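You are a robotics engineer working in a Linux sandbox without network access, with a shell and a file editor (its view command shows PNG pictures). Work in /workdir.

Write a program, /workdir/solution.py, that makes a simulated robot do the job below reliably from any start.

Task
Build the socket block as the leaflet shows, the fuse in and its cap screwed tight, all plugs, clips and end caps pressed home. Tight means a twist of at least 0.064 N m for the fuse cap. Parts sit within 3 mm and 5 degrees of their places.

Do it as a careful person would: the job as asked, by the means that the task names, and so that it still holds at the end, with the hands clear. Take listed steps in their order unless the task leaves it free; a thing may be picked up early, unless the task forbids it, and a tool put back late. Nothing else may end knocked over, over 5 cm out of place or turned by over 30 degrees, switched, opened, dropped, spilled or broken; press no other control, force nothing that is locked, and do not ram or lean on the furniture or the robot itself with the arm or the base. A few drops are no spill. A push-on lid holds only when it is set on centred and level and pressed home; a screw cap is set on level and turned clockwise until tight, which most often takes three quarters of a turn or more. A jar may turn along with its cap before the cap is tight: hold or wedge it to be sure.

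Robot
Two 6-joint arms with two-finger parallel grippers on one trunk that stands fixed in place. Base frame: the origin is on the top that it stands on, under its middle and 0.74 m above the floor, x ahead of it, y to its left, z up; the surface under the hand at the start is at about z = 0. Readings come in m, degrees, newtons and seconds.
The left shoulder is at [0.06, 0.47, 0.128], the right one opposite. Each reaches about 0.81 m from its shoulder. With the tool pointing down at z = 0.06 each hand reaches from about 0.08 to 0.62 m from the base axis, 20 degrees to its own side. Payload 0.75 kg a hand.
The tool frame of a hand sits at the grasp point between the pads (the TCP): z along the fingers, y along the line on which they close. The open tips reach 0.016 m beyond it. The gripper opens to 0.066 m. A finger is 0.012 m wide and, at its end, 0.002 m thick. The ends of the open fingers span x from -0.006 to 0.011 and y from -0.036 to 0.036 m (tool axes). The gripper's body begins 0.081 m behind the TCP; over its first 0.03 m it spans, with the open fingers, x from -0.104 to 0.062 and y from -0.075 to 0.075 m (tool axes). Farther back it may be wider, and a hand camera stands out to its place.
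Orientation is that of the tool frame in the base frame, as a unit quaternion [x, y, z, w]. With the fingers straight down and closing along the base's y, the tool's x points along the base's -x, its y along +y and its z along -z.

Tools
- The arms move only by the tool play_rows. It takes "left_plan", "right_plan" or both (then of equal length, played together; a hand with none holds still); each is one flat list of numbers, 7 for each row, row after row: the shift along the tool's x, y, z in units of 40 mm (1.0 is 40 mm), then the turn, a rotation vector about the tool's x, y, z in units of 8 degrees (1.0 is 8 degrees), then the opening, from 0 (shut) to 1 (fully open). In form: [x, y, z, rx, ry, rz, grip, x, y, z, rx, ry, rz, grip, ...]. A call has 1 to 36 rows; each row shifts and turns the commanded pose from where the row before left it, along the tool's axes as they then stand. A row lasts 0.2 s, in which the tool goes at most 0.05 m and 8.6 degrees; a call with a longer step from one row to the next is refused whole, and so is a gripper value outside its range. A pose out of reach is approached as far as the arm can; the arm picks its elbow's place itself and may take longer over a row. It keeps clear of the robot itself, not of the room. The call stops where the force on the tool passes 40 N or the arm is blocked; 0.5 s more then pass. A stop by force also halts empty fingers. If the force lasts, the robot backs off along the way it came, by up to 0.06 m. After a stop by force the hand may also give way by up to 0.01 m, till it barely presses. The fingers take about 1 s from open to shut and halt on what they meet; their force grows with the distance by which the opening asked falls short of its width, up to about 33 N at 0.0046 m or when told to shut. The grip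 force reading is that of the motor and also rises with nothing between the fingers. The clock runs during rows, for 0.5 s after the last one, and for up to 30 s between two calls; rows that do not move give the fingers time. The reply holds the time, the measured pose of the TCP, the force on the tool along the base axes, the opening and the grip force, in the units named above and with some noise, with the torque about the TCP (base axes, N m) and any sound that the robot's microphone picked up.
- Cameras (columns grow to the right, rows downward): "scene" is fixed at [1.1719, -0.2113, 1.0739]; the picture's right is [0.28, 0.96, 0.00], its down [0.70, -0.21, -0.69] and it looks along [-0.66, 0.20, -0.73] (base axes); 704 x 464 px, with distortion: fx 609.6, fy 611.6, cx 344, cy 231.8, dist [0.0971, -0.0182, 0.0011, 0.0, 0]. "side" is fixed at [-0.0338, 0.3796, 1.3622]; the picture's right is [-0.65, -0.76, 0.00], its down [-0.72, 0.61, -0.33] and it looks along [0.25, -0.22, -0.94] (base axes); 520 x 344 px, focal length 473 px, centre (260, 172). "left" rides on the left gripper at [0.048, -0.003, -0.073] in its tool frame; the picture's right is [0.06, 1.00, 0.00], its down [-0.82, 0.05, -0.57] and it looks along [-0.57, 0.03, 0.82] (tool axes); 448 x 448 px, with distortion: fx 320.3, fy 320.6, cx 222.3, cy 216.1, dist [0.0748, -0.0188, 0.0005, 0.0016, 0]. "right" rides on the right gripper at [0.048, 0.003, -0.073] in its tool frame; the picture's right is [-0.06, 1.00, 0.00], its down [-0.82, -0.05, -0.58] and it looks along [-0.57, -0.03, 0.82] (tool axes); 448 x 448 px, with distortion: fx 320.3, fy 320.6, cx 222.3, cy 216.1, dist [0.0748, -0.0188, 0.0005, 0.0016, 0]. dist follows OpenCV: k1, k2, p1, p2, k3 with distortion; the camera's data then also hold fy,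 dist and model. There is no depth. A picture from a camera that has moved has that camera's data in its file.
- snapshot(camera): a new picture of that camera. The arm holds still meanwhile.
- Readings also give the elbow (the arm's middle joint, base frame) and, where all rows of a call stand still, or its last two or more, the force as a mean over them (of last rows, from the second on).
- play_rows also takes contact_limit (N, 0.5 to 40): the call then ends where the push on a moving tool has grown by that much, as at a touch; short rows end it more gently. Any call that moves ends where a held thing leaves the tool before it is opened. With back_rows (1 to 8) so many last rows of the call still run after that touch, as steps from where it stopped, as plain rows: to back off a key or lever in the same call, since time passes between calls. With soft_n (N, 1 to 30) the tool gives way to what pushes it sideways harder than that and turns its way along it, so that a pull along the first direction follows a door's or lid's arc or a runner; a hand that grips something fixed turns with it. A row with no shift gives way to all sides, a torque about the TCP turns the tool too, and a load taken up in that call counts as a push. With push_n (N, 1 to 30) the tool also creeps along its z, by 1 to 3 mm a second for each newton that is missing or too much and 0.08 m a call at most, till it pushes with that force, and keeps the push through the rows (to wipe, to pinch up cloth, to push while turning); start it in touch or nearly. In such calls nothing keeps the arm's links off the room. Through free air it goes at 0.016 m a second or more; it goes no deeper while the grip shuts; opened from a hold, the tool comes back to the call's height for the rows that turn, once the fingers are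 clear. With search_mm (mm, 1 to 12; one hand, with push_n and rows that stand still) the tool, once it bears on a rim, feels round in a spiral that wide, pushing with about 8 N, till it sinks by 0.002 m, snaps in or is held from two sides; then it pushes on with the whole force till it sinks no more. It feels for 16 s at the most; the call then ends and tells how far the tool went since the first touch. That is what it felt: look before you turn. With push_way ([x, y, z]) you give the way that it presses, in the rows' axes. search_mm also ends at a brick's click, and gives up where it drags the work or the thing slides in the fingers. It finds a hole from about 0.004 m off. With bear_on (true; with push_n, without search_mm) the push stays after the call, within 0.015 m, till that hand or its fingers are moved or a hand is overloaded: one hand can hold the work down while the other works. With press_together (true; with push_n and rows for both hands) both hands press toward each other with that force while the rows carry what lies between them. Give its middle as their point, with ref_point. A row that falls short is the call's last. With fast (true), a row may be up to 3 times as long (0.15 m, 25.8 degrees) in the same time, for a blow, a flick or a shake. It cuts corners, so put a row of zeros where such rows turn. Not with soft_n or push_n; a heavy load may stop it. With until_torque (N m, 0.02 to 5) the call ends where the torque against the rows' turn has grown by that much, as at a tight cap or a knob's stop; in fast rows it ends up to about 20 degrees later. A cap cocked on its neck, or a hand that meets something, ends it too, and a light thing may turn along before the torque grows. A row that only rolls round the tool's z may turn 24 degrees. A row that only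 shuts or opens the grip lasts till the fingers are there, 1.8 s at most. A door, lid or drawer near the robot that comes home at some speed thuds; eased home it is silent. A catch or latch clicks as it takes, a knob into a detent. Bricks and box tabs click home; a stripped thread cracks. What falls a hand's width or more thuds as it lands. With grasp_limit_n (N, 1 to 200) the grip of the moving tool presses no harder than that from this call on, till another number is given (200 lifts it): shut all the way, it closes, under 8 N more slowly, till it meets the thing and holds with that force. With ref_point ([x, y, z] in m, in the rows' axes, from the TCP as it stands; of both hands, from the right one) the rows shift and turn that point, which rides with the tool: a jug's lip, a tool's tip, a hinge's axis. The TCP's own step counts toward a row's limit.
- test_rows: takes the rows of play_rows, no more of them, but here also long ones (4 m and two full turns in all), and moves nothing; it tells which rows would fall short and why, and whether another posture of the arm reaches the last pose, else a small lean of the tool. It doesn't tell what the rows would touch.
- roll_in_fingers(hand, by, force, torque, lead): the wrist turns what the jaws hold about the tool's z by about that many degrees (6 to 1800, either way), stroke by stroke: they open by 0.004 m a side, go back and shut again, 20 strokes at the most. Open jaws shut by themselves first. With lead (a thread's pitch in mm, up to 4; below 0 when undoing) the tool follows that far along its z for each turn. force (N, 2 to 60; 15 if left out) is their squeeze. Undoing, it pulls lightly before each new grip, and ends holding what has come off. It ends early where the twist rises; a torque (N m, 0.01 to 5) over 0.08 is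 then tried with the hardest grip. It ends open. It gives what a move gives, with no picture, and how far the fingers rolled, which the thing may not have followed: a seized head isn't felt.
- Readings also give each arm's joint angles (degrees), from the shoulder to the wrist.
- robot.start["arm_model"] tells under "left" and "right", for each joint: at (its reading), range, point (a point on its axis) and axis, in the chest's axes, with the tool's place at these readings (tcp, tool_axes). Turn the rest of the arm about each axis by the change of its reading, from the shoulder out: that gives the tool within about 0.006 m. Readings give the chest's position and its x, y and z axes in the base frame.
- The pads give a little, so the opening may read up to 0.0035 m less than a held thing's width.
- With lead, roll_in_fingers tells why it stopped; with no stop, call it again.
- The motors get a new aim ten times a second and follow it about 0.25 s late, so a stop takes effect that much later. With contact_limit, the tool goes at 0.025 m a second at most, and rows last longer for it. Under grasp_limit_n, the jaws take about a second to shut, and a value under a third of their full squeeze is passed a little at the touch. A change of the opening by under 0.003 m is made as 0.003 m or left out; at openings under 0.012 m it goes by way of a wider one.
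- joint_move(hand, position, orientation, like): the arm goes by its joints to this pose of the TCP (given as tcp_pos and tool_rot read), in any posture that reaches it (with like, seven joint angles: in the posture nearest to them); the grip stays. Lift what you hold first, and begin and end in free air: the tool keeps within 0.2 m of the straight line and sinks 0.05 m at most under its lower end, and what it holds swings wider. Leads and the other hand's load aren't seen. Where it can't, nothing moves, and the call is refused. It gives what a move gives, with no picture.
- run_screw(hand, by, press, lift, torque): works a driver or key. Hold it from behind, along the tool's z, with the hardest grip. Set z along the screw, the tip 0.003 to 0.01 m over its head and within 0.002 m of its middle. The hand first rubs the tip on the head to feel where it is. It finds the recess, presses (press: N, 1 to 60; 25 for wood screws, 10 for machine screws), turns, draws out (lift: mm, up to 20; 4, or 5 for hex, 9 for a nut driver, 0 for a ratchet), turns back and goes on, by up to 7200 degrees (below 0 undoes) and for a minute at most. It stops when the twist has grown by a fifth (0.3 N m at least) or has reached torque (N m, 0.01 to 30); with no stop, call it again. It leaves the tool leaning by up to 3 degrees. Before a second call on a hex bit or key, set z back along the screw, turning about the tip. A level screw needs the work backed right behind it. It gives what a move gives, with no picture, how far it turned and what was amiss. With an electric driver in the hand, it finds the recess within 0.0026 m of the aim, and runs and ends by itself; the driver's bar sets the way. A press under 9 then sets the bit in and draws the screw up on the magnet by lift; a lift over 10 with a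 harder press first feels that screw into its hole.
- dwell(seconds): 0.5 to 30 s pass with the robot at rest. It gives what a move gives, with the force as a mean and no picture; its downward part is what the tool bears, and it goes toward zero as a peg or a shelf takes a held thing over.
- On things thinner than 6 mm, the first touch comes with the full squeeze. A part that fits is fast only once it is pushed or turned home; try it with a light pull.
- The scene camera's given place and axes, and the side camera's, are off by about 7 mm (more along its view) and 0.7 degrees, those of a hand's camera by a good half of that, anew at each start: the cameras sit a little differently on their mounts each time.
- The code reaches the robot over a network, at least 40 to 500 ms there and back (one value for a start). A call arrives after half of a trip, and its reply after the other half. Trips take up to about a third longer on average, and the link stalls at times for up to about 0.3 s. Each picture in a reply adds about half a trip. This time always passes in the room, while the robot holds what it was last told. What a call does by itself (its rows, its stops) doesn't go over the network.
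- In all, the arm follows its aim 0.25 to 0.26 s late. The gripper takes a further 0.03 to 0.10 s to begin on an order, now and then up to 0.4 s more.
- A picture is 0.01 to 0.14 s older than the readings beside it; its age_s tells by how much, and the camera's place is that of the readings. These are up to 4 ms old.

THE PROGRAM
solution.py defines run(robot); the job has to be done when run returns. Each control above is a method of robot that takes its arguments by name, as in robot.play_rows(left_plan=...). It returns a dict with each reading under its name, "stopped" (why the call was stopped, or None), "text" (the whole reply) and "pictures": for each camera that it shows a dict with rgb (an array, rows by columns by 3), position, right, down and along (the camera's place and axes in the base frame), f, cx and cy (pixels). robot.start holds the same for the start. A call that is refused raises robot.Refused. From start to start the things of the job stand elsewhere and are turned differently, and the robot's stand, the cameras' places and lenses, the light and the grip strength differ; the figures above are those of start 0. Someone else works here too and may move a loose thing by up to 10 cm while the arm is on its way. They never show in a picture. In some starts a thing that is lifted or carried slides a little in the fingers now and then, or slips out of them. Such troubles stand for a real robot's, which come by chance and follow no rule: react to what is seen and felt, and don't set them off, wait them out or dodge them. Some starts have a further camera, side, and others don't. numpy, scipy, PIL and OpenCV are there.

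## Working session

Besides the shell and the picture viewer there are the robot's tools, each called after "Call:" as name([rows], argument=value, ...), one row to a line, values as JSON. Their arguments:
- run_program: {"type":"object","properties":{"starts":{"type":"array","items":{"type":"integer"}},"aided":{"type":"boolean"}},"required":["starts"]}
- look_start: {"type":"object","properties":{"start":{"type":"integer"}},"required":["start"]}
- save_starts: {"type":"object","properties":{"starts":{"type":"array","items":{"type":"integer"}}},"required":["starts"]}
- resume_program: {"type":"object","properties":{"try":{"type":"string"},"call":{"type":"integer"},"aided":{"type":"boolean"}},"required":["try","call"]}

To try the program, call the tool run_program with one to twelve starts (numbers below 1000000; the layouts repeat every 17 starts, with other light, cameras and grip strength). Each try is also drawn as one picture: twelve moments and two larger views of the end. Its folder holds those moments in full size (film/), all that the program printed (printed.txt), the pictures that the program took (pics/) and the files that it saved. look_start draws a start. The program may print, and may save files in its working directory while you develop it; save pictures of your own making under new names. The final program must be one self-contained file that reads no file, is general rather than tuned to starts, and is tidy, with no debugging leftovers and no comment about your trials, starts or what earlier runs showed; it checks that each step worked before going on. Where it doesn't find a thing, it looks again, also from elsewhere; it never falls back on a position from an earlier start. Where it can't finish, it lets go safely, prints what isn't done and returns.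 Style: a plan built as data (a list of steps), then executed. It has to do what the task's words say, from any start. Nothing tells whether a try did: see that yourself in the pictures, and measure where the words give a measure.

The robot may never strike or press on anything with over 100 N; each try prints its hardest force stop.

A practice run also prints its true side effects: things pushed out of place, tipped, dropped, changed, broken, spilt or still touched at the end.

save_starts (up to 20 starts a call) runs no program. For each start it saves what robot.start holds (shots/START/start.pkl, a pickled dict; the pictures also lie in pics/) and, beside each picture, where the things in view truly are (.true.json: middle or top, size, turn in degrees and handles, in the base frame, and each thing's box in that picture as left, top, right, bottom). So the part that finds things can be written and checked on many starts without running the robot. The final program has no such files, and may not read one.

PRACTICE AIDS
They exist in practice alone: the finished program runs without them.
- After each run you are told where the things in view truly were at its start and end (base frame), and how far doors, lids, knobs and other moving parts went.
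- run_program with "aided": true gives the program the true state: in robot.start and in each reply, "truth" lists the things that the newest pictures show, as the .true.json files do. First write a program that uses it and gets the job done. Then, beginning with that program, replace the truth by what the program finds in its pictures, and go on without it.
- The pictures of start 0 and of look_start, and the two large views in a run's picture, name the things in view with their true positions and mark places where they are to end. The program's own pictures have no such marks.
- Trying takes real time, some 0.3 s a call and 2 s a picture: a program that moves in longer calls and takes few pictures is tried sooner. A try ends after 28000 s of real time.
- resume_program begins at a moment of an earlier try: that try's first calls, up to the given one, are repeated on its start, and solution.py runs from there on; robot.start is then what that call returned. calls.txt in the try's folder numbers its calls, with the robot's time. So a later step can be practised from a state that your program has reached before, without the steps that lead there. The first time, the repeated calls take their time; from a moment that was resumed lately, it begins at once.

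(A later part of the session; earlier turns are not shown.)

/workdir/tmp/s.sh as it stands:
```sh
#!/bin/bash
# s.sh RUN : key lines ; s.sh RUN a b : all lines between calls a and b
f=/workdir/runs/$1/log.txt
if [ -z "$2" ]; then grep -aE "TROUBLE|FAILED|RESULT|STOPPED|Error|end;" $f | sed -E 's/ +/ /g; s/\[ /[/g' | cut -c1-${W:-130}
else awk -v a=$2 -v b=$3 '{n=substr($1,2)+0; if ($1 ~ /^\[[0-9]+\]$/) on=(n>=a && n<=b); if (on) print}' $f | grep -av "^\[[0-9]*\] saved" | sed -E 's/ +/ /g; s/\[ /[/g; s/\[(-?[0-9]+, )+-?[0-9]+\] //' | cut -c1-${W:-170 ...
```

```bash
cd /workdir; ls runs/024_start1 | grep -v "^v" | head -40; grep -aE "=== |RESULT" runs/024_start1/log.txt | sed -E 's/ +/ /g' | cut -c1-130
```

```text
calls.txt
film
film.png
log.txt
pics
printed.txt
s0.pkl
s1.pkl
s10.pkl
s11.pkl
s12.pkl
s13.pkl
s14.pkl
s15.pkl
s16.pkl
s17.pkl
s18.pkl
s2.pkl
s3.pkl
s4.pkl
s5.pkl
s6.pkl
s7.pkl
s8.pkl
s9.pkl
s_.pkl
solution.py
trace.pkl
[47] === step 0 end cap t 80.8 20:28:07
[122] RESULT end cap True [-0.48 -0.16 0.51 0.2 0.1 0.02]
[122] === step 1 switch module t 232.5 20:29:18
[186] RESULT switch module False [ -0.31 -209.35 -0.17 -0.08 -0.06 0.35]
[205] RESULT switch module False [ -0.58 -82.08 -0.15 -0.12 -0.07 -0.19]
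[225] RESULT switch module False [-0.13 0.13 -0.09 -0.05 -0.09 0.05]
[225] === step 2 white outlet t 388.4 20:30:33
[295] RESULT white outlet False [ -0.15 -96.81 -0.31 0.13 0.03 0. ]
[315] RESULT white outlet False [ 0.25 0.28 -0.26 0.05 0.01 0.07]
[315] === step 3 grey outlet t 533.1 20:31:31
[380] RESULT grey outlet False [ -0.26 -45.36 -0. -0.03 0.01 -0.07]
[396] RESULT grey outlet False [-0.61 0.57 -0.12 0.17 -0.01 0.32]
[396] === step 4 red outlet t 655.2 20:32:22
[539] RESULT red outlet False [-0.29 1.2 0.16 0.21 0.02 -0.11]
[539] === step 5 charger module t 856.2 20:34:08
[631] RESULT charger module False [-0.32 0.72 0.03 0.12 -0.11 0.4 ]
[631] === step 6 data module t 986.5 20:35:21
[726] RESULT data module False [-0.41 0.49 0.12 0.12 -0.11 -0.14]
[726] === step 7 end cap t 1114.8 20:36:31
[779] RESULT end cap True [ 0.32 0.54 1.66 -0.85 -0.83 0.91]
[779] === step 8 fuse t 1203.9 20:37:19
[840] RESULT fuse False [ 0.58 0.23 -0.32 -0.09 0.19 -0. ]
[840] === step 9 fuse cap t 1324.8 20:38:19
[969] RESULT fuse cap False [-0.03 0.41 -0.41 -1.41 -0.58 0. ]
[969] === step 10 clip t 1593.1 20:41:08
[1038] RESULT clip True [-0.15 0.21 0.27 0.06 0.41 -0.21]
[1038] === step 11 clip t 1718.2 20:42:10
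[1202] RESULT clip True [-0.79 0.06 -0.03 0.28 -0.37 -0.33]
[1202] === step 12 outlet tester t 2022.7 20:44:24
[1279] RESULT outlet tester True [ 0.51 1.41 0.55 -0.12 0.21 0.49]
[1279] === step 13 plug timer t 2167.5 20:45:55
[1358] RESULT plug timer True [-0.39 1.41 0.2 -0.58 0.68 0.03]
[1358] === step 14 phone charger t 2318.6 20:47:31
[1445] RESULT phone charger True [ 0.26 -0.48 0.57 -0.29 -0.18 0.45]
[1445] === step 15 purple stick t 2477.8 20:49:11
[1692] RESULT purple stick True [-0.35 -1.31 -0.02 0.64 0.59 -0.21]
[1692] === step 16 pink stick t 2727.5 20:53:39
[1735] RESULT pink stick True [-0.33 0.07 0.28 0.34 0.2 -0.61]
[1735] === step 17 teal stick t 2817.2 20:54:34
[1824] RESULT teal stick True [-1.44 0. 0.57 0.85 -1.79 -0.19]
[1824] === step 18 white stick t 2972.8 20:55:54
[1869] RESULT white stick True [-0.09 0.62 1.12 -1.82 0.17 -0.43]
[1869] === review
[1874] RESULT end cap True [-0.32 -0.33 0.82 -0.65 0.22 -0.16]
[1879] RESULT end cap True [ 0.31 0.21 0.87 -0.36 -0.08 0.12]
[1884] RESULT fuse cap False [-0.16 2.18 -0.91 -2.44 0.14 -0.01]
[1888] RESULT clip True [-0.15 0.22 0.1 0.09 0.39 0.19]
[1893] RESULT clip True [-0.75 -0.06 -0.02 -0.1 -0.6 -0.38]
[1898] RESULT outlet tester True [ 0.13 3.04 1.04 -0.14 0.01 0.42]
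[1906] RESULT outlet tester True [-0.11 0.11 0.91 0.11 -0.22 0.3 ]
[1910] RESULT plug timer True [-0.5 2.25 0.13 -0.53 0.61 -0.26]
[2267] RESULT plug timer True [ 0.69 -0.14 4.25 0.48 0.02 -0.04]
[2289] RESULT plug timer True [ 1.13 -1.92 3.69 1.14 -0.45 0.16]
[2297] RESULT plug timer True [ 0.48 -0.75 3.42 1.62 -0.39 0.38]
[2317] RESULT plug timer True [ 0.83 -1.62 3.54 1.31 -0.63 -0.09]
[2370] RESULT phone charger True [ 0.73 3.67 1.33 -0.52 1.48 1.09]
[2384] RESULT purple stick True [0.65 3.01 1.27 1.61 0.41 0.48]
[2392] RESULT purple stick True [ 0.52 -0.37 1.7 1.66 0.61 -0.06]
[2396] RESULT pink stick True [ 0.38 -0.31 1.97 1.17 0.77 -0.75]
[2400] RESULT teal stick True [ 0.77 2.74 2.21 1.92 -0.1 0.18]
[2408] RESULT teal stick True [ 0.16 -0.78 2.46 1.98 -0.23 -0.13]
[2431] RESULT teal stick True [ 0.36 -0.98 1.66 1.93 -0.18 -0.23]
[2435] RESULT white stick True [ 0.56 -0.94 1.51 0.86 1.06 -0.17]
[2436] === END 19 {'snap': 12, 'pop': 1}
```

```bash
cd /workdir; W=200 tmp/s.sh 024_start1 1893 2060 | head -60; ls runs/024_start1/v19[0-2]*
```

```text
[1893] measure clip [-0.06 -0.15 0.01 -0.38 -0.23 0.08] edges 0.80/96 at [46.25 -75.07 27.88] 89.6 rail [-0.32 0.62 -0.06]
[1893] RESULT clip True [-0.75 -0.06 -0.02 -0.1 -0.6 -0.38]
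[1898] measure outlet tester [-0.38 1.62 0.49 -0.02 -0.2 -0.07] edges 0.91/87 at [0.03 76.62 79.91] 0.4 rail [-0.37 0.49 -0.03]
[1898] RESULT outlet tester True [0.13 3.04 1.04 -0.14 0.01 0.42]
[1902] measure white outlet [0.21 2.99 0.13 -0.02 0.06 -0.06] edges 0.77/109 at [0.12 76.61 38. ] -90.1 rail [-0.3 0.45 0.01]
[1906] measure outlet tester [-0.24 -2.93 -0.13 0.25 -0.23 -0.12] edges 0.93/86 at [0.07 76.76 79.91] 0.2 rail [-0.34 0.43 0.01]
[1906] RESULT outlet tester True [-0.11 0.11 0.91 0.11 -0.22 0.3 ]
[1910] measure plug timer [-0.1 0.84 -0.08 0.04 -0.07 -0.29] edges 0.86/186 at [-0.53 25.98 75.22] -0.3 rail [-0.47 0.49 -0.09]
[1910] RESULT plug timer True [-0.5 2.25 0.13 -0.53 0.61 -0.26]
[1914] measure grey outlet [-1.42 8.19 0.07 -0.09 0.01 -0.14] edges 0.77/104 at [-1.44 31.91 38.06] -90.1 rail [-0.41 0.51 -0.05]
[1918] measure plug timer [1.37 -2.41 -0.1 1.81 -0.74 -0.09] edges 0.55/187 at [-0.68 31.79 75.18] -0.5 rail [-0.38 0.51 -0.11]
[1921] measure plug timer [1.37 -2.42 -0.19 2.22 -0.57 -0.07] edges 0.56/277 at [-0.51 31.76 75.09] -0.5 rail [-0.47 0.54 0.02]
[1923] measure plug timer [1.28 -2.21 -0.73 1.76 -0.66 -0.1 ] edges 0.55/376 at [-0.95 31.98 74.56] -0.5 rail [-0.14 0.54 -0.02]
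[1923] TROUBLE Trouble('the plug timer is not in its place') 
[1929] wide look plug timer <fill 0.31 edges 0.44/141 q 1.20 lead 0>
[1975] TROUBLE Trouble('the plug timer is nowhere to be seen') 
[1981] wide look plug timer <fill 0.26 edges 0.45/144 q 1.17 lead 0>
[2031] confirm plug timer [-0.08 0.2 0.42 -0.05 1.23 -0.05] <fill 0.35 edges 0.88/188 q 2.11 lead 1>
[2033] confirm plug timer [-0.06 0.17 0.5 -0.25 1.2 0.07] <fill 0.24 edges 0.88/288 q 2.00 lead 0>
[2035] confirm plug timer [-0.14 0.16 0.35 -0.21 1.26 0. ] <fill 0.19 edges 0.86/388 q 1.91 lead 0>
[2039] measure grey outlet [0.18 -5.54 -0.02 0.09 -0.02 0.76] edges 0.78/109 at [-1.35 26.45 38.04] -89.4 rail [-0.32 0.44 -0.04]
[2043] confirm plug timer [0.04 0.03 -0.15 -0.06 -0.07 -0.11] <fill 0.33 edges 0.87/187 q 2.08 lead 0>
[2045] confirm plug timer [0.1 -0. 0.07 -0.13 -0.12 0.05] <fill 0.21 edges 0.86/287 q 1.93 lead 0>
[2047] confirm plug timer [0.01 -0.01 -0.05 -0.07 -0.01 0.04] <fill 0.14 edges 0.86/387 q 1.85 lead 1>
[2047] plan plug timer 0.0 [('pick', 'left', 1), ('fit', 'left', 0)]
[2049] before grasp plug timer [0.31 0.2 0.55 0.13 -0.36 -0.04] <fill 0.25 edges 0.84/137 q 1.94 lead 0> <cam 0.87/458 ok 0.5>
[2051] at grasp plug timer [0.03 -0.01 0.84 -0.16 -0.14 0.09] sweep 7.0 width 55.8
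[2052] closed 41.0 of 42.2 [0.44 -0.32 2.17 -0.25 -0.06 0.16]
[2054] inspect 1 plug timer [1.16 -0.1 -0.27 -5.33 0.07 179.77] share 0.72 of 162 lead 2 width 41.0 <cam 0.70/219 ok 0.9>
[2054] plan plug timer 0.8 [('fit', 'left', 3)]
[2055] STOPPED left stopped in row 6 (left hand): the arm was blocked; the commanded pose is now the measured one
[2055] TROUBLE Trouble('the left arm met something') 
[2056] HEARD pop
[2059] inspect 1 plug timer [0.79 0.91 2.98 11.74 -0.08 -179.53] share 0.56 of 169 lead 1 width 46.3 <cam 0.61/141 ok 1.8>
runs/024_start1/v1902_3_measure.jpg
runs/024_start1/v1902_4_measure.jpg
runs/024_start1/v1906_5_measure.jpg
runs/024_start1/v1906_6_measure.jpg
runs/024_start1/v1910_7_measure.jpg
runs/024_start1/v1910_8_measure.jpg
runs/024_start1/v1914_0_measure.jpg
runs/024_start1/v1914_9_measure.jpg
runs/024_start1/v1918_1_measure.jpg
runs/024_start1/v1918_2_measure.jpg
runs/024_start1/v1921_3_measure.jpg
runs/024_start1/v1921_4_measure.jpg
runs/024_start1/v1921_5_measure.jpg
runs/024_start1/v1923_6_measure.jpg
runs/024_start1/v1923_7_measure.jpg
runs/024_start1/v1923_8_measure.jpg
runs/024_start1/v1923_9_measure.jpg
```

```bash
cd /workdir; cat runs/024_start1/printed.txt | head; for s in 1 2 4 6 9 12 14 15; do echo == $s; awk '/=== step 8/{on=1} on' runs/024_start$s/log.txt | grep -aE "measure (white outlet|grey outlet|red outlet|charger module|data module|switch)" | sed -E 's/ +/ /g; s/\[ /[/g' | sed -E 's/^(\[[0-9]+\]) measure ([a-z]+) [a-z]+ \[[^]]*\] edges ([0-9.]+)\/([0-9]+) at \[([-0-9.]+) ([-0-9.]+) .*/\2:\6(\3)/' | tr '\n' ' '; echo; done
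```

```text
done 19 of 19 {'snap': 12, 'pop': 1}
== 1
switch:125.93(0.80) switch:126.42(0.83) switch:126.09(0.74) switch:125.87(0.73) switch:125.61(0.76) switch:124.5(0.78) white:73.64(0.94) white:73.35(0.90) grey:23.82(0.84) grey:23.43(0.79) red:-26.39(0.85) red:-26.27(0.89) charger:-76.24(0.86) charger:-76.1(0.80) charger:-75.95(0.83) charger:-75.71(0.80) charger:-76.64(0.82) charger:-76.13(0.74) data:-126.44(0.88) data:-126.25(0.79) data:-125.9(0.86) data:-125.03(0.87) white:76.61(0.77) grey:31.91(0.77) grey:26.45(0.78) grey:33.42(0.55) grey:33.4(0.53) grey:33.59(0.61) grey:29.52(0.58) grey:29.76(0.56) grey:26.89(0.63) grey:27.33(0.54) grey:25.66(0.70) grey:25.3(0.67) grey:21.15(0.52) red:-25.51(0.55) red:-25.51(0.58) red:-25.46(0.51) charger:-72.99(0.73) data:-122.11(0.79) 
== 2
switch:125.77(0.80) switch:126.55(0.83) switch:125.64(0.78) switch:125.71(0.77) switch:126.56(0.84) switch:124.8(0.79) white:75.37(0.95) white:75.33(0.83) grey:25.65(0.81) grey:25.54(0.85) red:-24.03(0.86) red:-24.45(0.85) red:-24.21(0.80) charger:-74.7(0.83) charger:-74.54(0.86) charger:-76.55(0.81) charger:-77.01(0.81) charger:-76.99(0.78) data:-126.87(0.84) data:-127.37(0.81) data:-126.67(0.90) data:-126.42(0.83) data:-126.7(0.90) 
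== 4
switch:126.3(0.78) switch:127.13(0.88) switch:126.33(0.78) switch:126.35(0.78) switch:126.78(0.83) switch:119.97(0.87) switch:119.97(0.74) switch:119.97(0.74) switch:119.91(0.74) switch:119.99(0.75) white:72.94(0.94) white:72.39(0.88) white:76.63(0.84) grey:23.2(0.90) grey:22.7(0.75) red:-27.15(0.87) red:-27.(0.84) charger:-77.01(0.85) charger:-77.19(0.88) charger:-76.86(0.83) charger:-76.93(0.83) charger:-78.32(0.88) charger:-76.82(0.78) data:-126.91(0.89) data:-126.53(0.84) data:-126.71(0.90) data:-127.65(0.85) data:-126.8(0.89) data:-126.89(0.89) 
== 6
switch:126.06(0.79) switch:126.44(0.80) switch:126.15(0.75) switch:126.17(0.75) switch:126.21(0.74) switch:126.02(0.84) white:74.33(0.94) white:74.3(0.94) white:74.18(0.94) white:74.34(0.94) white:74.29(0.94) grey:24.91(0.86) grey:24.77(0.89) grey:24.93(0.86) grey:23.85(0.82) grey:26.74(0.85) red:-25.39(0.83) red:-25.31(0.87) red:-22.83(0.86) charger:-75.38(0.84) charger:-75.17(0.84) charger:-78.26(0.53) charger:-75.11(0.62) charger:-74.69(0.44) charger:-74.57(0.54) charger:-74.61(0.48) charger:-78.11(0.61) charger:-78.13(0.62) charger:-74.71(0.54) charger:-74.74(0.62) charger:-74.71(0.59) charger:-81.54(0.56) charger:-77.82(0.57) charger:-75.04(0.60) charger:-78.1(0.58) charger:-77.91(0.58) charger:-77.96(0.57) charger:-78.01(0.59) charger:-77.72(0.55) charger:-74.69(0.58) charger:-77.75(0.56) charger:-80.9(0.50) charger:-75.16(0.86) charger:-75.21(0.86) charger:-75.44(0.82) data:-126.56(0.89) data:-126.57(0.84) data:-126.38(0.85) data:-125.26(0.85) switch:126.38(0.73) grey:25.36(0.68) red:-23.77(0.88) 
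== 9
switch:126.32(0.82) switch:126.72(0.80) switch:126.3(0.79) switch:126.39(0.80) switch:126.3(0.80) switch:126.37(0.79) switch:126.33(0.79) switch:126.28(0.80) switch:126.4(0.80) switch:126.35(0.81) switch:125.86(0.72) switch:126.24(0.76) switch:126.13(0.75) white:75.6(0.94) white:75.66(0.90) grey:26.01(0.82) grey:25.9(0.84) red:-23.93(0.81) red:-24.31(0.83) red:-24.2(0.79) red:-24.24(0.80) red:-24.43(0.89) charger:-75.49(0.84) charger:-75.44(0.87) charger:-76.54(0.85) charger:-76.74(0.85) data:-126.31(0.89) data:-126.19(0.81) data:-126.25(0.87) data:-126.06(0.82) 
== 12
switch:126.36(0.82) switch:126.9(0.84) switch:126.3(0.78) switch:126.33(0.80) switch:126.32(0.78) switch:126.73(0.74) switch:126.54(0.77) switch:126.45(0.81) switch:126.61(0.80) switch:122.86(0.75) white:73.46(0.94) white:73.45(0.92) white:73.46(0.86) grey:23.8(0.85) grey:23.69(0.81) grey:26.73(0.81) red:-26.53(0.80) red:-26.23(0.81) red:-23.28(0.75) charger:-76.45(0.82) charger:-75.99(0.92) charger:-76.47(0.85) charger:-75.63(0.79) data:-126.22(0.86) data:-125.87(0.80) data:-126.34(0.86) data:-126.61(0.88) white:76.88(0.88) 
== 14
switch:126.03(0.81) switch:126.61(0.79) switch:125.99(0.80) switch:126.03(0.80) switch:126.5(0.75) switch:126.99(0.75) white:75.77(0.96) white:75.76(0.87) grey:25.9(0.86) grey:26.11(0.85) red:-24.2(0.83) red:-23.81(0.86) red:-22.25(0.89) charger:-74.13(0.82) charger:-73.87(0.85) charger:-75.77(0.84) charger:-75.69(0.84) charger:-76.08(0.84) data:-126.33(0.84) data:-126.56(0.83) data:-126.36(0.89) data:-124.48(0.83) data:-126.12(0.88) 
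== 15
switch:126.43(0.80) switch:126.98(0.80) switch:126.18(0.78) switch:126.19(0.79) switch:126.77(0.76) switch:126.27(0.73) white:76.35(0.94) white:76.26(0.84) grey:26.9(0.83) grey:26.86(0.79) grey:27.37(0.78) red:-22.99(0.85) red:-23.47(0.86) charger:-73.46(0.81) charger:-73.21(0.85) charger:-76.41(0.84) charger:-76.52(0.88) charger:-76.59(0.84) charger:-75.23(0.85) data:-126.28(0.83) data:-125.89(0.75) data:-126.18(0.83) data:-125.65(0.85) 
```

```bash
cd /workdir; cat src/c_models.py
```

```text
# ---------------------------------------------------------------- the kit

FLOOR = 18.0
BOARD_TOP = 10.0
FUSE_HOLDER = (60, -375)


def make_board():
    board = Shape(2.5).box((-109.7, -419.5, 0), (209.4, 419.5, BOARD_TOP), weight=0.6, foot=0)
    board.box((-31.9, -234.9, BOARD_TOP), (31.9, -170.2, FLOOR), foot=0)
    board.box((-31.9, 170, BOARD_TOP), (31.9, 181.9, 16.1), foot=0)
    for x, y in itertools.product((-40.1, 60.9), (-142.9, 107.1)):
        board.box((x, y, BOARD_TOP), (x + 10, y + 35.8, 16.1), foot=0)
    holders = (((-65, -5), -375, 13.9, 13.9, 20.2, 4.3, 4.3), (FUSE_HOLDER[:1], FUSE_HOLDER[1], 11.9, 11.9, 26.2, 3.9, 3.9),
               ((-75, -20, 35, 90), -300, 16.9, 12.9, 26.2, 6.9, 4.6), ((-55, 40), 265, 25.9, 14, 20.2, 15.8, 4.8),
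               ((-60, 25, 110), 355, 23, 23, 33.2, 9.5, 9.5))
    for xs, y, half_x, half_y, top, hole_x, hole_y in holders:
        for x in xs:
            board.box((x - half_x, y - half_y, BOARD_TOP), (x + half_x, y + half_y, top), foot=0)
            board.rect(x - hole_x, x + hole_x, y - hole_y, y + hole_y, top)
    return board.done()


def make_rail():
    rail = Shape(2.5).box((-28.8, -168.9, BOARD_TOP), (28.8, 168.9, FLOOR), foot=0)
    rail.box((28.8, -150.4, BOARD_TOP), (60.1, 150.4, FLOOR + 0.2), foot=0)
    for side in (-1, 1):
        lip, wall = sorted((21.4 * side, 28.8 * side)), sorted((25.8 * side, 28.8 * side))
        rail.rect(*lip, -150.4, 150.4, 31.5).block((lip[0], -150.4, 28.5), (lip[1], 150.4, 31.5))
        rail.block((wall[0], -150.4, BOARD_TOP), (wall[1], 150.4, 31.5))
        rail.rect(-15.5, 15.5, 160 * side - 4.4, 160 * side + 4.4, FLOOR)
        rail.circle(47, 75 * side, FLOOR + 0.2, 3.9)
    return rail.done()


BOARD, RAIL = make_board(), make_rail()
TABLE = Solid(corners((-368, -658, -1), (420, 566, 0)))


@functools.lru_cache(maxsize=None)
def make_gripper(width, sweep=0.0):
    """The fingers, the body, the camera and the wrist in the tool's frame; the fingers may open by sweep a side."""
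    solids = []
    for side in (-1, 1):
        for z0, z1 in ((16, -14), (-14, -81)):
            solids.append(Solid([(x0 + (x1 - x0) * f, side * (width / 2 + (y0 + (y1 - y0) * f)), z)
                                 for x0, x1 in ((-2.5, -38), (8.3, 27.5)) for y0, y1 in ((0, 0), (2.2 + sweep, 42 + sweep))
                                 for z in (z0, z1) for f in [(16 - z) / 97]]))
    return solids + [Solid(corners(*box)) for box in (((-104, -75, -135), (62, 75, -81)), ((34, -22, -90), (66, 22, -64)),
                                                      ((-50, -50, -235), (50, 50, -135)))]


class Hand:
    """A gripper as a body that hides what lies behind it."""
    reach = 260.0

    def __init__(self, width):
        self.solids = make_gripper(round(width))

    def entry(self, points, eye):
        best = np.full(len(points), np.inf)
        for solid in self.solids:
            slope = (points - eye) @ solid.planes[:, :3].T
            t = -(solid.planes @ np.r_[eye, 1]) / np.where(np.abs(slope) < 1e-9, 1e-9, slope)
            near, far = np.where(slope < 0, t, 0).max(1), np.where(slope < 0, np.inf, t).min(1)
            best = np.where(near < far, np.minimum(best, near), best)
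        return best


def make_surroundings():
    """The leaflet on its stand and the basket, in the board's frame."""
    leaflet = [(x, y, z) for xs in ((220, 366), (420, 420)) for y in (-212, 212) for x, z in zip(xs, (0, 280))]
    basket = [(x, y, z) for x in (8, 400) for ys in ((-760, -760), (-473, -468)) for y, z in zip(ys, (0, 102))]
    return [Solid(leaflet), Solid(basket)]


def make_robot_feet():
    """The arms' plates and columns and the camera pole, in the base frame."""
    solids = [Solid(corners((-45, -55, 0), (80, 55, 45))), Solid(corners((-35, -40, 0), (65, 40, 700)))]
    for y in (-470, 470):
        for radius, top in ((121, 22), (70, 175)):
            rim = [(60 + radius * np.cos(a), y + radius * np.sin(a)) for a in np.radians(np.arange(30, 360, 60))]
            solids.append(Solid([(*p, z) for p in rim for z in (0, top)]))
    return solids


CUBE_TURNS = [R for R in (np.eye(3)[list(order)] * signs for order in itertools.permutations(range(3))
                          for signs in itertools.product((1, -1), repeat=3)) if np.linalg.det(R) > 0]
HALF_TURN = rot(EZ, 180)


class Kind:
    """A sort of part. Its frame lies in the middle of its body, with z up as it stands in the finished block.

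    half: half sizes of the body. same: turns that change nothing. tip: the length of what goes into its seat.
    mark: bright and dark points on its top or bottom. jaws: the axes along which it can be pinched.
    """

    def __init__(self, colour, half, shape, same=(), tip=0.0, is_round=False, stands=False, mark=None, jaws=(0, 1)):
        self.colour, self.half, self.shape, self.tip, self.is_round = colour, np.array(half, float), shape.done(), tip, is_round
        self.same, self.stands, self.mark, self.jaws = [np.eye(3), *same], stands, mark, (0,) if is_round else jaws
        self.skin = np.concatenate([solid.skin(5) for solid in self.shape.solids])
        self.hull = (Shape().rod(0, 0, -half[2], half[2], half[0]) if is_round else Shape().box(-self.half, self.half, 1.5)).done()
        self.lookalikes = []
        for R in CUBE_TURNS:
            if np.abs(np.abs(R) @ self.half - self.half).max() < 5 and not any(self.agree(R, S) for S in self.lookalikes):
                self.lookalikes.append(R)

    def span(self, axis):
        """The middle and the width of what the fingers hold when they close along an axis."""
        tip = self.tip * (axis == 2)
        return -EZ * tip / 2, 2 * self.half[axis] + tip

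    def agree(self, A, B, tolerance=40):
        """Whether two orientations are the same to this part."""
        if self.is_round:
            return any(angle_between(A[:3, :3] @ S[:, 2], B[:3, 2]) < tolerance for S in self.same)
        return any(norm(logv(A[:3, :3] @ S @ B[:3, :3].T)) < tolerance for S in self.same)


def lopsided(points):
    """The mark of a part that is brighter at these points than opposite them."""
    return np.array([points, points @ HALF_TURN])


def module(colour, dress):
    shape = Shape().box((-24.7, -20.8, -10), (24.7, 20.8, 20), foot=0).box((-24.5, -24.8, -20), (24.5, 24.8, -10), foot=0.5)
    label = np.array([(x, y, 20) for x in range(-14, 15, 2) for y in (-17.5, -16)], float)
    return Kind(colour, (24.7, 20.8, 20), dress(shape), stands=True, mark=lopsided(label * (1, -1, 1) if colour == "white" else label))


def outlet_top(shape):
    return shape.rect(-7.9, -0.4, -7.6, -5, 20).rect(-7.9, -0.4, 5, 7.6, 20).circle(7.85, 0, 20, 2.9)


def switch_top(shape):
    return shape.box((-20.8, -10.9, 20), (-8.1, 10.9, 23.6)).rod(10.2, 0, 20, 25.2, 6.6).circle(10.2, 0, 25.2, 3.35)


def charger_top(shape):
    return shape.rect(-14.8, -9.2, -6.8, 6.8, 20).rect(9.2, 14.8, -6.8, 6.8, 20)


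def data_top(shape):
    return shape.rect(-16.3, -7.7, -6.5, 6.5, 20).rect(9.6, 14.2, -8, 8, 20)


def body(half, radius, spacing=2.0):
    return Shape(spacing).box(np.negative(half), half, radius)


def plug(colour, half, radius, dial=0.0, mark=None):
    shape, foot = body(half, radius), -half[2]
    for x in (-6.35, 6.35):
        shape.box((x - 0.75, 0.8, foot - 15.8), (x + 0.75, 6.9, foot), weight=0.5)
    shape.rod(0, -7.6, foot - 19.5, foot, 2.2, 0.7, (1, 0))
    if dial:
        shape.rod(0, 0, half[2], half[2] + 3.7, dial)
    return Kind(colour, half, shape, tip=19.5, mark=mark)


def tongued(colour, half, radius, tongue):
    """A body with a box under it that goes into a slot."""
    x, y, length = tongue
    shape = body(half, radius).box((-x, -y, -half[2] - length), (x, y, -half[2]))
    return Kind(colour, half, shape, [HALF_TURN], length, jaws=(0, 1, 2))


def clip():
    shape = body((9, 11, 9.7), 0, 1.5).rod(0, 0, -17.2, -9.7, 2.9, 1, (1, 0))
    for x in (-9, 9):
        hole = [(x, -7.4, -6.1), (x, 7.4, -6.1), (x, 7.4, 6.1), (x, -7.4, 6.1)]
        for a, b in zip(hole, hole[1:] + hole[:1]):
            shape.edge(a, b, np.sign(x) * EX)
    return Kind("orange", (9, 11, 9.7), shape, [HALF_TURN], 7.5, jaws=(0, 1, 2))


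def fuse_cap():
    shape = Shape(1.5).rod(0, 0, -9.2, 9.2, 10.45).circle(0, 0, -9.2, 7.4, -EZ)
    mouth = np.array([[rot(EZ, a) @ (radius, 0, -9.2) for a in range(0, 360, 45)] for radius in (9, 3)])
    return Kind("black", (10.45, 10.45, 9.2), shape, tip=10.0, is_round=True, mark=mouth)


KINDS = {
    "switch module": module("black", switch_top),
    "white outlet": module("white", outlet_top),
    "grey outlet": module("grey", outlet_top),
    "red outlet": module("red", outlet_top),
    "charger module": module("blue", charger_top),
    "data module": module("green", data_top),
    "end cap": tongued("black", (9, 28.8, 15.9), 2.6, (3.5, 14.9, 6.9)),
    "outlet tester": plug("yellow", (17.9, 16.1, 21), 3.4, mark=lopsided(np.array([(10, -1.5, 21), (10, 1.5, 21)]))),
    "plug timer": plug("cream", (21.1, 19.8, 17.1), 4.7, 13.7),
    "phone charger": plug("black", (15.9, 14.8, 18.8), 2.9),
    "white stick": tongued("white", (12.7, 5.2, 22.7), 1, (7, 1.8, 9)),
    "purple stick": tongued("purple", (8.8, 4.4, 20), 2, (6, 2.2, 9)),
    "pink stick": tongued("pink", (11.6, 4.6, 16.8), 1, (6, 2.2, 9)),
    "teal stick": tongued("teal", (10.5, 7.5, 18.6), 1, (5.9, 3.9, 11.3)),
    "clip": clip(),
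    "fuse cap": fuse_cap(),
    "fuse": Kind("metal", (3, 3, 16), Shape(1.5).rod(0, 0, -16, 16, 3), [rot(EX, 180)], 21.2, is_round=True),
}
```

```bash
cd /workdir; for s in 1 2 4 6 9 12 14 15; do echo == $s; grep -aE "HEARD|=== step" runs/024_start$s/log.txt | sed -E 's/=== step ([0-9]+).*/|S\1/; s/HEARD //' | tr '\n' ' ' | sed -E 's/\[[0-9]+\] \|/|/g'; echo; done
```

```text
== 1
|S0 [114] snap |S1 |S2 |S3 |S4 |S5 |S6 |S7 [771] snap |S8 |S9 |S10 [1030] snap |S11 [1194] snap |S12 [1271] snap |S13 [1350] snap |S14 [1437] snap |S15 [1684] snap |S16 [1726] snap |S17 [1816] snap |S18 [1861] snap [2056] pop [2259] snap 
== 2
|S0 [107] snap |S1 |S2 |S3 |S4 |S5 |S6 |S7 [1415] snap |S8 |S9 |S10 [1659] snap |S11 [1733] snap |S12 [1818] snap |S13 [1896] snap |S14 [2003] snap |S15 [2064] pop [2065] snap, snap |S16 [2109] snap |S17 [2173] snap |S18 [2223] snap 
== 4
|S0 [112] snap |S1 |S2 [307] pop [308] snap |S3 |S4 |S5 |S6 |S7 [755] snap |S8 |S9 [953] pop [954] snap |S10 [1191] snap |S11 [1255] snap |S12 [1334] snap |S13 [1423] pop [1424] snap [1451] snap |S14 [1513] pop [1514] snap [1516] snap |S15 [1558] snap |S16 [1618] snap |S17 [1707] snap |S18 [1748] snap 
== 6
|S0 [167] snap |S1 |S2 |S3 |S4 |S5 |S6 |S7 [835] snap |S8 |S9 |S10 [1083] snap |S11 [1157] snap |S12 |S13 [1562] snap, pop [1564] snap |S14 [1664] snap |S15 [1948] snap [2060] pop [2118] snap [2120] pop |S16 [2171] snap |S17 [2241] snap |S18 [2285] snap 
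== 9
|S0 [181] snap |S1 |S2 [385] pop [387] snap |S3 |S4 |S5 |S6 |S7 [692] snap |S8 |S9 |S10 [1033] snap |S11 [1119] snap |S12 [1203] pop [1205] snap [1207] snap |S13 [1284] pop [1286] snap [1289] snap |S14 [1470] snap |S15 [1515] snap |S16 [1567] snap |S17 [1655] snap |S18 [1695] pop, snap [1697] snap 
== 12
|S0 [120] snap |S1 |S2 [341] pop [342] snap |S3 |S4 |S5 |S6 |S7 [692] snap |S8 |S9 [921] pop [924] snap [934] pop [937] snap [949] pop [952] snap |S10 [1037] snap |S11 [1126] snap |S12 [1231] snap |S13 [1313] snap |S14 [1404] snap |S15 [1453] snap |S16 [1495] snap |S17 [1560] snap |S18 [1602] snap 
== 14
|S0 [113] snap |S1 |S2 |S3 |S4 |S5 |S6 |S7 [1036] snap |S8 |S9 |S10 [1311] snap |S11 [1384] snap |S12 [1468] snap, pop [1470] snap |S13 [1557] snap |S14 [1640] snap |S15 [1696] snap |S16 [1786] snap |S17 [1856] snap |S18 [1898] snap 
== 15
|S0 [111] snap |S1 |S2 |S3 [533] pop [534] snap |S4 |S5 |S6 |S7 [991] snap |S8 |S9 |S10 [1250] snap |S11 [1323] snap |S12 [1369] snap |S13 [1479] snap |S14 [1561] snap |S15 [1610] snap |S16 [1753] snap |S17 [1823] snap |S18 [1883] snap, pop [1885] snap 
```

```bash
cd /workdir; W=190 tmp/s.sh 024_start4 880 1010 | grep -v "^$" | head -70
```

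```text
[881] inspect 1 fuse cap [-1.62 0.01 -0.19 -0.06 -0.21 0. ] share 0.99 of 40 lead 20 width 19.4 <cam 0.87/189 ok 0.3>
[881] plan fuse cap 0.6 [('fit', 'left', 0)]
[885] inspect 2 fuse cap [-1.44 -0.03 -0.59 -0.04 -0.59 -0. ] share 0.79 of 62 lead 20 width 19.4 <cam 0.81/290 ok 1.6> <cam 0.93/210 ok 0.5>
[885] measure switch module [0.38 0.49 -0.34 -0.03 0.25 -0.13] edges 0.83/239 at [0.07 126.78 37.82] -90.3 rail [-0.81 0.85 -0.18]
[890] set on [-0.53 -0.98 3.08 -0.54 -0.15 -0.03]
[894] stroke [0.04 0.02 0.01] [-1.41 0.2 2.4 ] 28.7
[910] stroke [0.09 0.04 0.02 0.06 0.02 0.04 0.05] [-0.35 -0.35 1.43] 28.8
[925] stroke [0.01 0.07 0.04 0.07 0.04 0.09 0.06] [-0.95 -0.15 0.43] 29.0
[939] stroke [0.03 0.06 0.05 0.07 -0. 0.01 -0. ] [-0.83 -0.5 -0.54] 28.6
[953] HEARD pop
[953] STOPPED left stopped in row 6 (left hand): the held thing left the tool; the commanded pose is now the measured one
[953] TROUBLE Slip('the fuse cap slipped out of the left hand') 
[954] HEARD snap
[963] wide look fuse cap None
[1009] TROUBLE Trouble('the fuse cap is nowhere to be seen') 
```

```bash
cd /workdir; cat tmp/tr.py; python3 tmp/tr.py 024_start4 940 956; W=190 tmp/s.sh 024_start12 770 1000 | grep -v "^$" | head -80
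```

```text
import pickle,sys,numpy as np
np.set_printoptions(precision=2,suppress=True,linewidth=200)
T=pickle.load(open(f'/workdir/runs/{sys.argv[1]}/trace.pkl','rb')); a,b=int(sys.argv[2]),int(sys.argv[3])
for r in T:
    if a<=r['call']<=b: print(r['call'],r['hand'][0],r['t'],'q',r['q'],'cmd-q',r['cmd']-r['q'] if 'cmd' in r else '','F',r['F'],'w',round(r['w'],1),r['g'],(r['stopped'] or '')[:60])
940 l 1565.9 q [-54.35 -57.04  77.11  -0.79  71.22 129.47] cmd-q [-0.36 -1.48  0.21  0.08 -0.2   0.13] F [0.1, 2.3, 0.3] w 19.7 29.3 
941 l 1566.9 q [-54.36 -57.09  77.16  -0.69  71.15 129.43] cmd-q [-0.34 -1.43  0.16 -0.02 -0.12  0.17] F [-0.4, 1.4, -1.7] w 28.9 0.0 
942 l 1567.8 q [-54.32 -57.07  76.65  -0.69  71.64 129.46] cmd-q [-0.11 -1.06  0.09 -0.09 -0.12  0.44] F [-5.9, 7.8, -3.3] w 28.9 0.1 
943 l 1575.7 q [ -53.78  -56.68   76.58   -1.37   71.88 -120.91] cmd-q  F [6.3, -9.3, -0.5] w 28.9 0.1 
944 l 1577.5 q [ -53.76  -56.87   76.92   -1.33   71.57 -148.92] cmd-q [-0.39 -2.62  0.59  0.18 -0.31 -0.59] F [7.3, -10.6, -0.6] w 28.9 0.0 
945 l 1578.3 q [ -53.87  -56.83   76.8    -1.34   71.63 -149.59] cmd-q [-0.66 -2.29  0.07  0.45 -0.24 -0.01] F [3.2, -2.6, -2.4] w 28.9 0.1 
946 l 1579.2 q [ -54.05  -56.92   76.9    -0.82   71.5  -149.3 ] cmd-q [-0.5  -2.57  0.41  0.08 -0.29  0.37] F [5.0, -5.4, -2.2] w 28.9 0.0 
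947 l 1580.2 q [ -54.12  -57.02   77.01   -0.79   71.37 -149.12] cmd-q [-0.43 -2.47  0.3   0.05 -0.16  0.19] F [7.3, -11.1, 0.2] w 19.4 28.6 
948 l 1582.5 q [ -54.07  -56.72   76.53   -0.94   71.95 -108.79] cmd-q [-0.1  -0.26  0.01 -0.06 -0.08  0.25] F [-7.4, 9.0, 1.7] w 19.4 29.4 
949 l 1584.8 q [-54.03 -56.49  76.24  -1.08  71.97 -69.19] cmd-q [-0.28 -0.33  0.02  0.2  -0.08  0.81] F [-6.9, 10.7, 1.2] w 19.4 28.7 
950 l 1587.2 q [-54.12 -56.5   76.28  -1.01  71.98 -29.66] cmd-q [-0.51 -1.02  0.24  0.35 -0.05  0.63] F [-1.7, 0.1, 0.3] w 19.4 29.0 
951 l 1589.5 q [-54.28 -56.53  76.38  -0.8   71.95   8.75] cmd-q [-0.5  -1.37  0.38  0.25 -0.35  1.69] F [4.2, -6.0, 5.5] w 19.4 28.9 
952 l 1591.7 q [-54.07 -56.68  76.59  -0.34  72.14  48.71] cmd-q [-0.68 -2.3   0.73 -0.16 -0.85  0.3 ] F [7.8, -6.9, 2.1] w 17.7 29.3 
953 l 1593.8 q [-53.36 -56.94  76.89   0.57  71.56  84.15] cmd-q  F [-0.1, 0.5, -0.9] w 0.0 22.6 stopped in row 6 (left hand): the held thing left the tool; 
954 l 1595.7 q [-53.35 -58.5   73.26   0.5   77.01  84.07] cmd-q [-0.   -1.65 -0.08  0.01 -0.16  0.41] F [-0.4, 1.1, -5.9] w 0.0 22.7 
955 r 1596.5 q [ 47.21 -71.71  94.62  47.82  41.58 -73.36] cmd-q  F [2.4, 1.7, 4.1] w 27.2 0.0 
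956 r 1600.2 q [ 21.94 -87.1   80.52  -0.12  97.77  -0.22] cmd-q [-0.07 -1.76 -1.05 -0.09  0.55  0.4 ] F [-0.5, -0.7, -6.1] w 27.2 0.0 
[770] confirm fuse cap [-0.34 -0.64 0.79 -12.64 -54.37 170.55] <fill 0.49 edges 0.81/134 q 2.10 lead 8>
[772] confirm fuse cap [-0.34 -0.62 0.86 -12.68 -54.15 170.43] <fill 0.55 edges 0.82/163 q 2.19 lead 7>
[772] plan fuse cap 9.5 [('pick', 'right', 18), ('pass', 'right', 42), ('fit', 'left', 0)]
[774] before grasp fuse cap [-0.2 -0.25 0.03 0.03 0.21 -0.02] <fill 0.70 edges 0.88/49 q 2.47 lead 0> <cam 0.92/44 ok 1.3>
[779] BLOCKED right [1.92 0.1 2.59 0.01 -0.26 0.03] [15.9, 3.6, -2.2]
[780] at grasp fuse cap [3.21 0.72 4.5 -0.1 -0.36 0.02] sweep 7.0 width 36.0
[781] TROUBLE Trouble('the right hand did not get the fuse cap') 
[787] measure switch module [0. -0. 0.01 0.02 0.04 0.05] edges 0.78/277 at [-0.65 126.32 38.17] -89.8 rail [-0.51 0.28 0.06]
[792] confirm fuse cap [0.06 -0.08 -0.14 0.06 -0.42 0.11] <fill 0.51 edges 0.78/98 q 2.08 lead 10>
[792] plan fuse cap 9.8 [('pick', 'right', 22), ('pass', 'right', 42), ('fit', 'left', 0)]
[794] before grasp fuse cap [-0.14 0.08 0.06 0. -0.01 -0.1 ] <fill 0.76 edges 0.86/35 q 2.48 lead 0> <cam 0.95/55 ok 0.4>
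[799] at grasp fuse cap [-0.59 0.39 -0.13 0.14 0.1 0.31] sweep 7.0 width 36.3
[800] closed 18.5 of 20.9 [-1.38 -0.01 -2.15 0.13 0.23 0.21]
[802] inspect 1 fuse cap [-0.45 -0. -0.03 -0.01 3.65 0.04] share 0.93 of 47 lead 10 width 18.5 <cam 0.96/54 ok 0.6>
[802] plan fuse cap 7.5 [('pass', 'right', 40), ('fit', 'left', 0)]
[804] inspect 1 fuse cap [-0.26 -0.01 0.05 0.01 0.49 -0.03] share 0.87 of 47 lead 10 width 18.5 <cam 0.82/480 ok 1.3>
[806] hand over fuse cap [1.1 0.1 1.15 -0.18 0.19 -0.18] share 0.90 of 42 <cam 0.82/325 ok 0.5> [0.9, 0.9, 0.54, 0.51, 0.66]
[808] at grasp fuse cap [-0.63 0.1 0.77 0.06 -0.06 -0.12] sweep 4.5 width 29.5
[809] closed 19.7 of 20.9 [-0.56 0.89 1.29 0.13 0.2 -0.09]
[813] inspect 1 fuse cap [-0.79 0.07 1.67 -0.08 -0.37 -0. ] share 0.97 of 40 lead 10 width 19.7 <cam 0.91/436 ok 1.0>
[813] plan fuse cap 0.0 [('fit', 'left', 0)]
[817] inspect 2 fuse cap [-0.74 0.05 1.7 -0.04 0.43 0. ] share 0.89 of 61 lead 10 width 19.7 <cam 0.80/222 ok 1.2> <cam 0.87/282 ok 1.1>
[817] measure switch module [0.39 0.62 -0.18 0.11 0.24 -0.09] edges 0.74/241 at [-0.92 126.73 37.99] -89.9 rail [0.04 0.49 0.01]
[821] BLOCKED left [-1.69 0.19 -4.73 0.61 0.55 -0.38] [0.6, 2.1, 19.5]
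[825] set on [3.83 -1.33 7.14 -1.18 -1.01 0.18]
[825] TROUBLE Trouble('the fuse cap does not go on its neck') 
[827] plan fuse cap 0.4 [('fit', 'left', 0)]
[832] inspect 2 fuse cap [4.36 0.21 -1.48 -0.07 90.65 -0.02] share 0.40 of 94 lead 1 width 19.5 <cam 0.69/267 ok 1.8> <cam 0.86/309 ok 0.6>
[832] measure switch module [0.08 -0. 0.1 -0.2 -0.05 0.09] edges 0.77/203 at [-0.55 126.54 38.09] -89.8 rail [-0.1 0.67 0.08]
[832] plan fuse cap 13.8 [('pass', 'left', 30), ('pass', 'right', 52), ('fit', 'left', 0)]
[835] inspect 1 fuse cap [-3.24 0.02 -2.68 0.18 -87.5 -0.1 ] share 0.53 of 40 lead 3 width 19.5 <cam 0.92/371 ok 0.8>
[837] hand over fuse cap [0.33 -0.21 -0.37 0.15 -0.18 0.06] share 0.50 of 61 <cam 0.00/0 UNTRUSTED 0.0> [0.5, 0.48, 0.34, 0.37, 0.46]
[840] BLOCKED right [6.39 -3.05 -2.01 -0.66 -0.54 -1.31] [-5.4, 7.1, 6.2]
[841] at grasp fuse cap [15.32 6.24 5.79 -0.49 -0.67 -1.43] sweep 4.5 width 30.0
[842] TROUBLE Trouble('the right hand did not get the fuse cap') 
[843] TROUBLE Trouble('no place to put the fuse cap down') 
[843] plan fuse cap 1.7 [('fit', 'left', 3)]
[847] inspect 2 fuse cap [0.4 -0.07 -2.46 0.16 -98.81 -0.13] share 0.46 of 73 lead 6 width 19.5 <cam 0.84/344 ok 1.1> <cam 0.83/233 ok 0.8>
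[847] measure switch module [0.58 0.04 -0.09 -0.05 0. 0. ] edges 0.81/236 at [-0.08 126.45 38. ] -89.8 rail [-0.27 0.8 -0.05]
[847] plan fuse cap inf []
[850] inspect 1 fuse cap [-1.17 -0.04 -0.33 -0. -0.06 0.01] share 0.39 of 38 lead 3 width 19.5 <cam 0.75/183 ok 0.4>
[853] lowered fuse cap [0.42 -0.86 -0.37 -0.28 -0.03 -0.17]
[861] wide look fuse cap <fill 0.19 edges 0.93/99 q 2.06 lead 20>
[865] confirm fuse cap [0.09 -0.02 1.05 -0.14 -0.2 10.68] <fill 0.19 edges 0.95/109 q 2.08 lead 20>
[865] plan fuse cap 7.4 [('pick', 'right', 0), ('pass', 'right', 55), ('fit', 'left', 0)]
[868] before grasp fuse cap [0.22 0.35 -0.23 -0.11 0.22 -0.09] <fill 0.18 edges 0.90/72 q 1.97 lead 0> <cam 0.76/165 ok 1.0>
[873] at grasp fuse cap [0.06 0.56 0.78 0.1 0.04 0.07] sweep 7.0 width 35.0
[874] closed 19.7 of 20.9 [0.06 0.26 0.37 0.01 0.11 0.23]
[876] inspect 1 fuse cap [-1.58 -0.01 0.44 0.03 -0.47 0. ] share 0.96 of 72 lead 20 width 19.7 <cam 0.71/137 ok 0.7>
[876] plan fuse cap 6.9 [('pass', 'right', 55), ('fit', 'left', 0)]
[878] inspect 1 fuse cap [-1.58 -0.02 0.56 -0.01 -0.27 0. ] share 0.97 of 72 lead 20 width 19.7 <cam 0.00/0 UNTRUSTED 0.0>
[878] TROUBLE Trouble('the left arm does not reach') 
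[878] TROUBLE Trouble('no place to put the fuse cap down') 
[878] plan fuse cap 6.9 [('pass', 'right', 55), ('fit', 'left', 0)]
[880] inspect 1 fuse cap [-1.57 -0.01 0.54 0.02 -0.27 0. ] share 0.97 of 72 lead 20 width 19.7 <cam 0.00/0 UNTRUSTED 0.0>
[882] hand over fuse cap [-0.38 -1.65 1. 0.13 -0.08 0.25] share 0.86 of 40 <cam 0.91/190 ok 0.8> [0.79, 0.86, 0.81, 0.45, 0.68]
[885] at grasp fuse cap [-0.46 -0.12 -0.19 -0.11 0.02 -0.05] sweep 4.5 width 30.0
[886] closed 19.7 of 20.9 [0. 0.47 -1.3 -0.02 0.21 0.01]
[890] inspect 1 fuse cap [-0.09 0. 0.76 0.01 -0.96 0. ] share 0.95 of 40 lead 20 width 19.7 <cam 0.86/201 ok 0.9>
[890] plan fuse cap 0.1 [('fit', 'left', 0)]
[894] inspect 2 fuse cap [0.12 0.01 0.49 -0.04 -0.68 -0. ] share 0.83 of 54 lead 20 width 19.7 <cam 0.83/258 ok 0.8> <cam 0.91/268 ok 0.7>
[894] measure switch module [-0. 0.24 -0. 0.08 -0.04 -0.14] edges 0.80/236 at [-0.08 126.61 37.99] -90.0 rail [-0.04 0.89 0.05]
[904] set on [0.89 -0.49 2.71 -0.26 -0.26 0.18]
[908] stroke [0.05 0.01 -0.03] [-0.6 -1.23 2.82] 32.8
[921] HEARD pop
[922] stroke [-0.02 0.08 0.05 0.04 -0.03 0.05 0.02] [-0.8 -1.22 1.8 ] 32.6
[924] HEARD snap
[934] HEARD pop
[935] stroke [0.04 0.06 0.04 0.01 0.02 0.01 0.04] [-1.15 -0.71 1.05] 32.6
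[937] HEARD snap
[949] HEARD pop
[950] stroke [-0. 0.07 0.07 0.05 -0.01 0.03 0.06] [-1.1 -1.28 -0.28] 33.1
[952] HEARD snap
[966] STOPPED left stopped in row 8 (left hand): the held thing left the tool; the commanded pose is now the measured one
[966] TROUBLE Slip('the fuse cap slipped out of the left hand') 
[976] wide look fuse cap <fill 0.48 edges 0.71/5 q 1.91 lead 0>
[980] confirm fuse cap [0.61 1.87 -1.26 -88.71 -1.67 -10.38] <fill 0.02 edges 0.80/17 q 1.62 lead 0>
[982] confirm fuse cap [-0.08 0.23 1.22 -172.13 -22.46 -43.64] <fill -0.09 edges 0.84/14 q 1.60 lead 0>
[984] confirm fuse cap [-0.01 0.52 0.18 1.57 0.25 -2.85] <fill -0.15 edges 0.85/13 q 1.56 lead 1>
[988] measure switch module [-0.95 -5.21 0.13 0.08 -0.19 0.24] edges 0.75/275 at [-0.69 122.86 38.12] -89.7 rail [0.04 -0.57 0.25]
```

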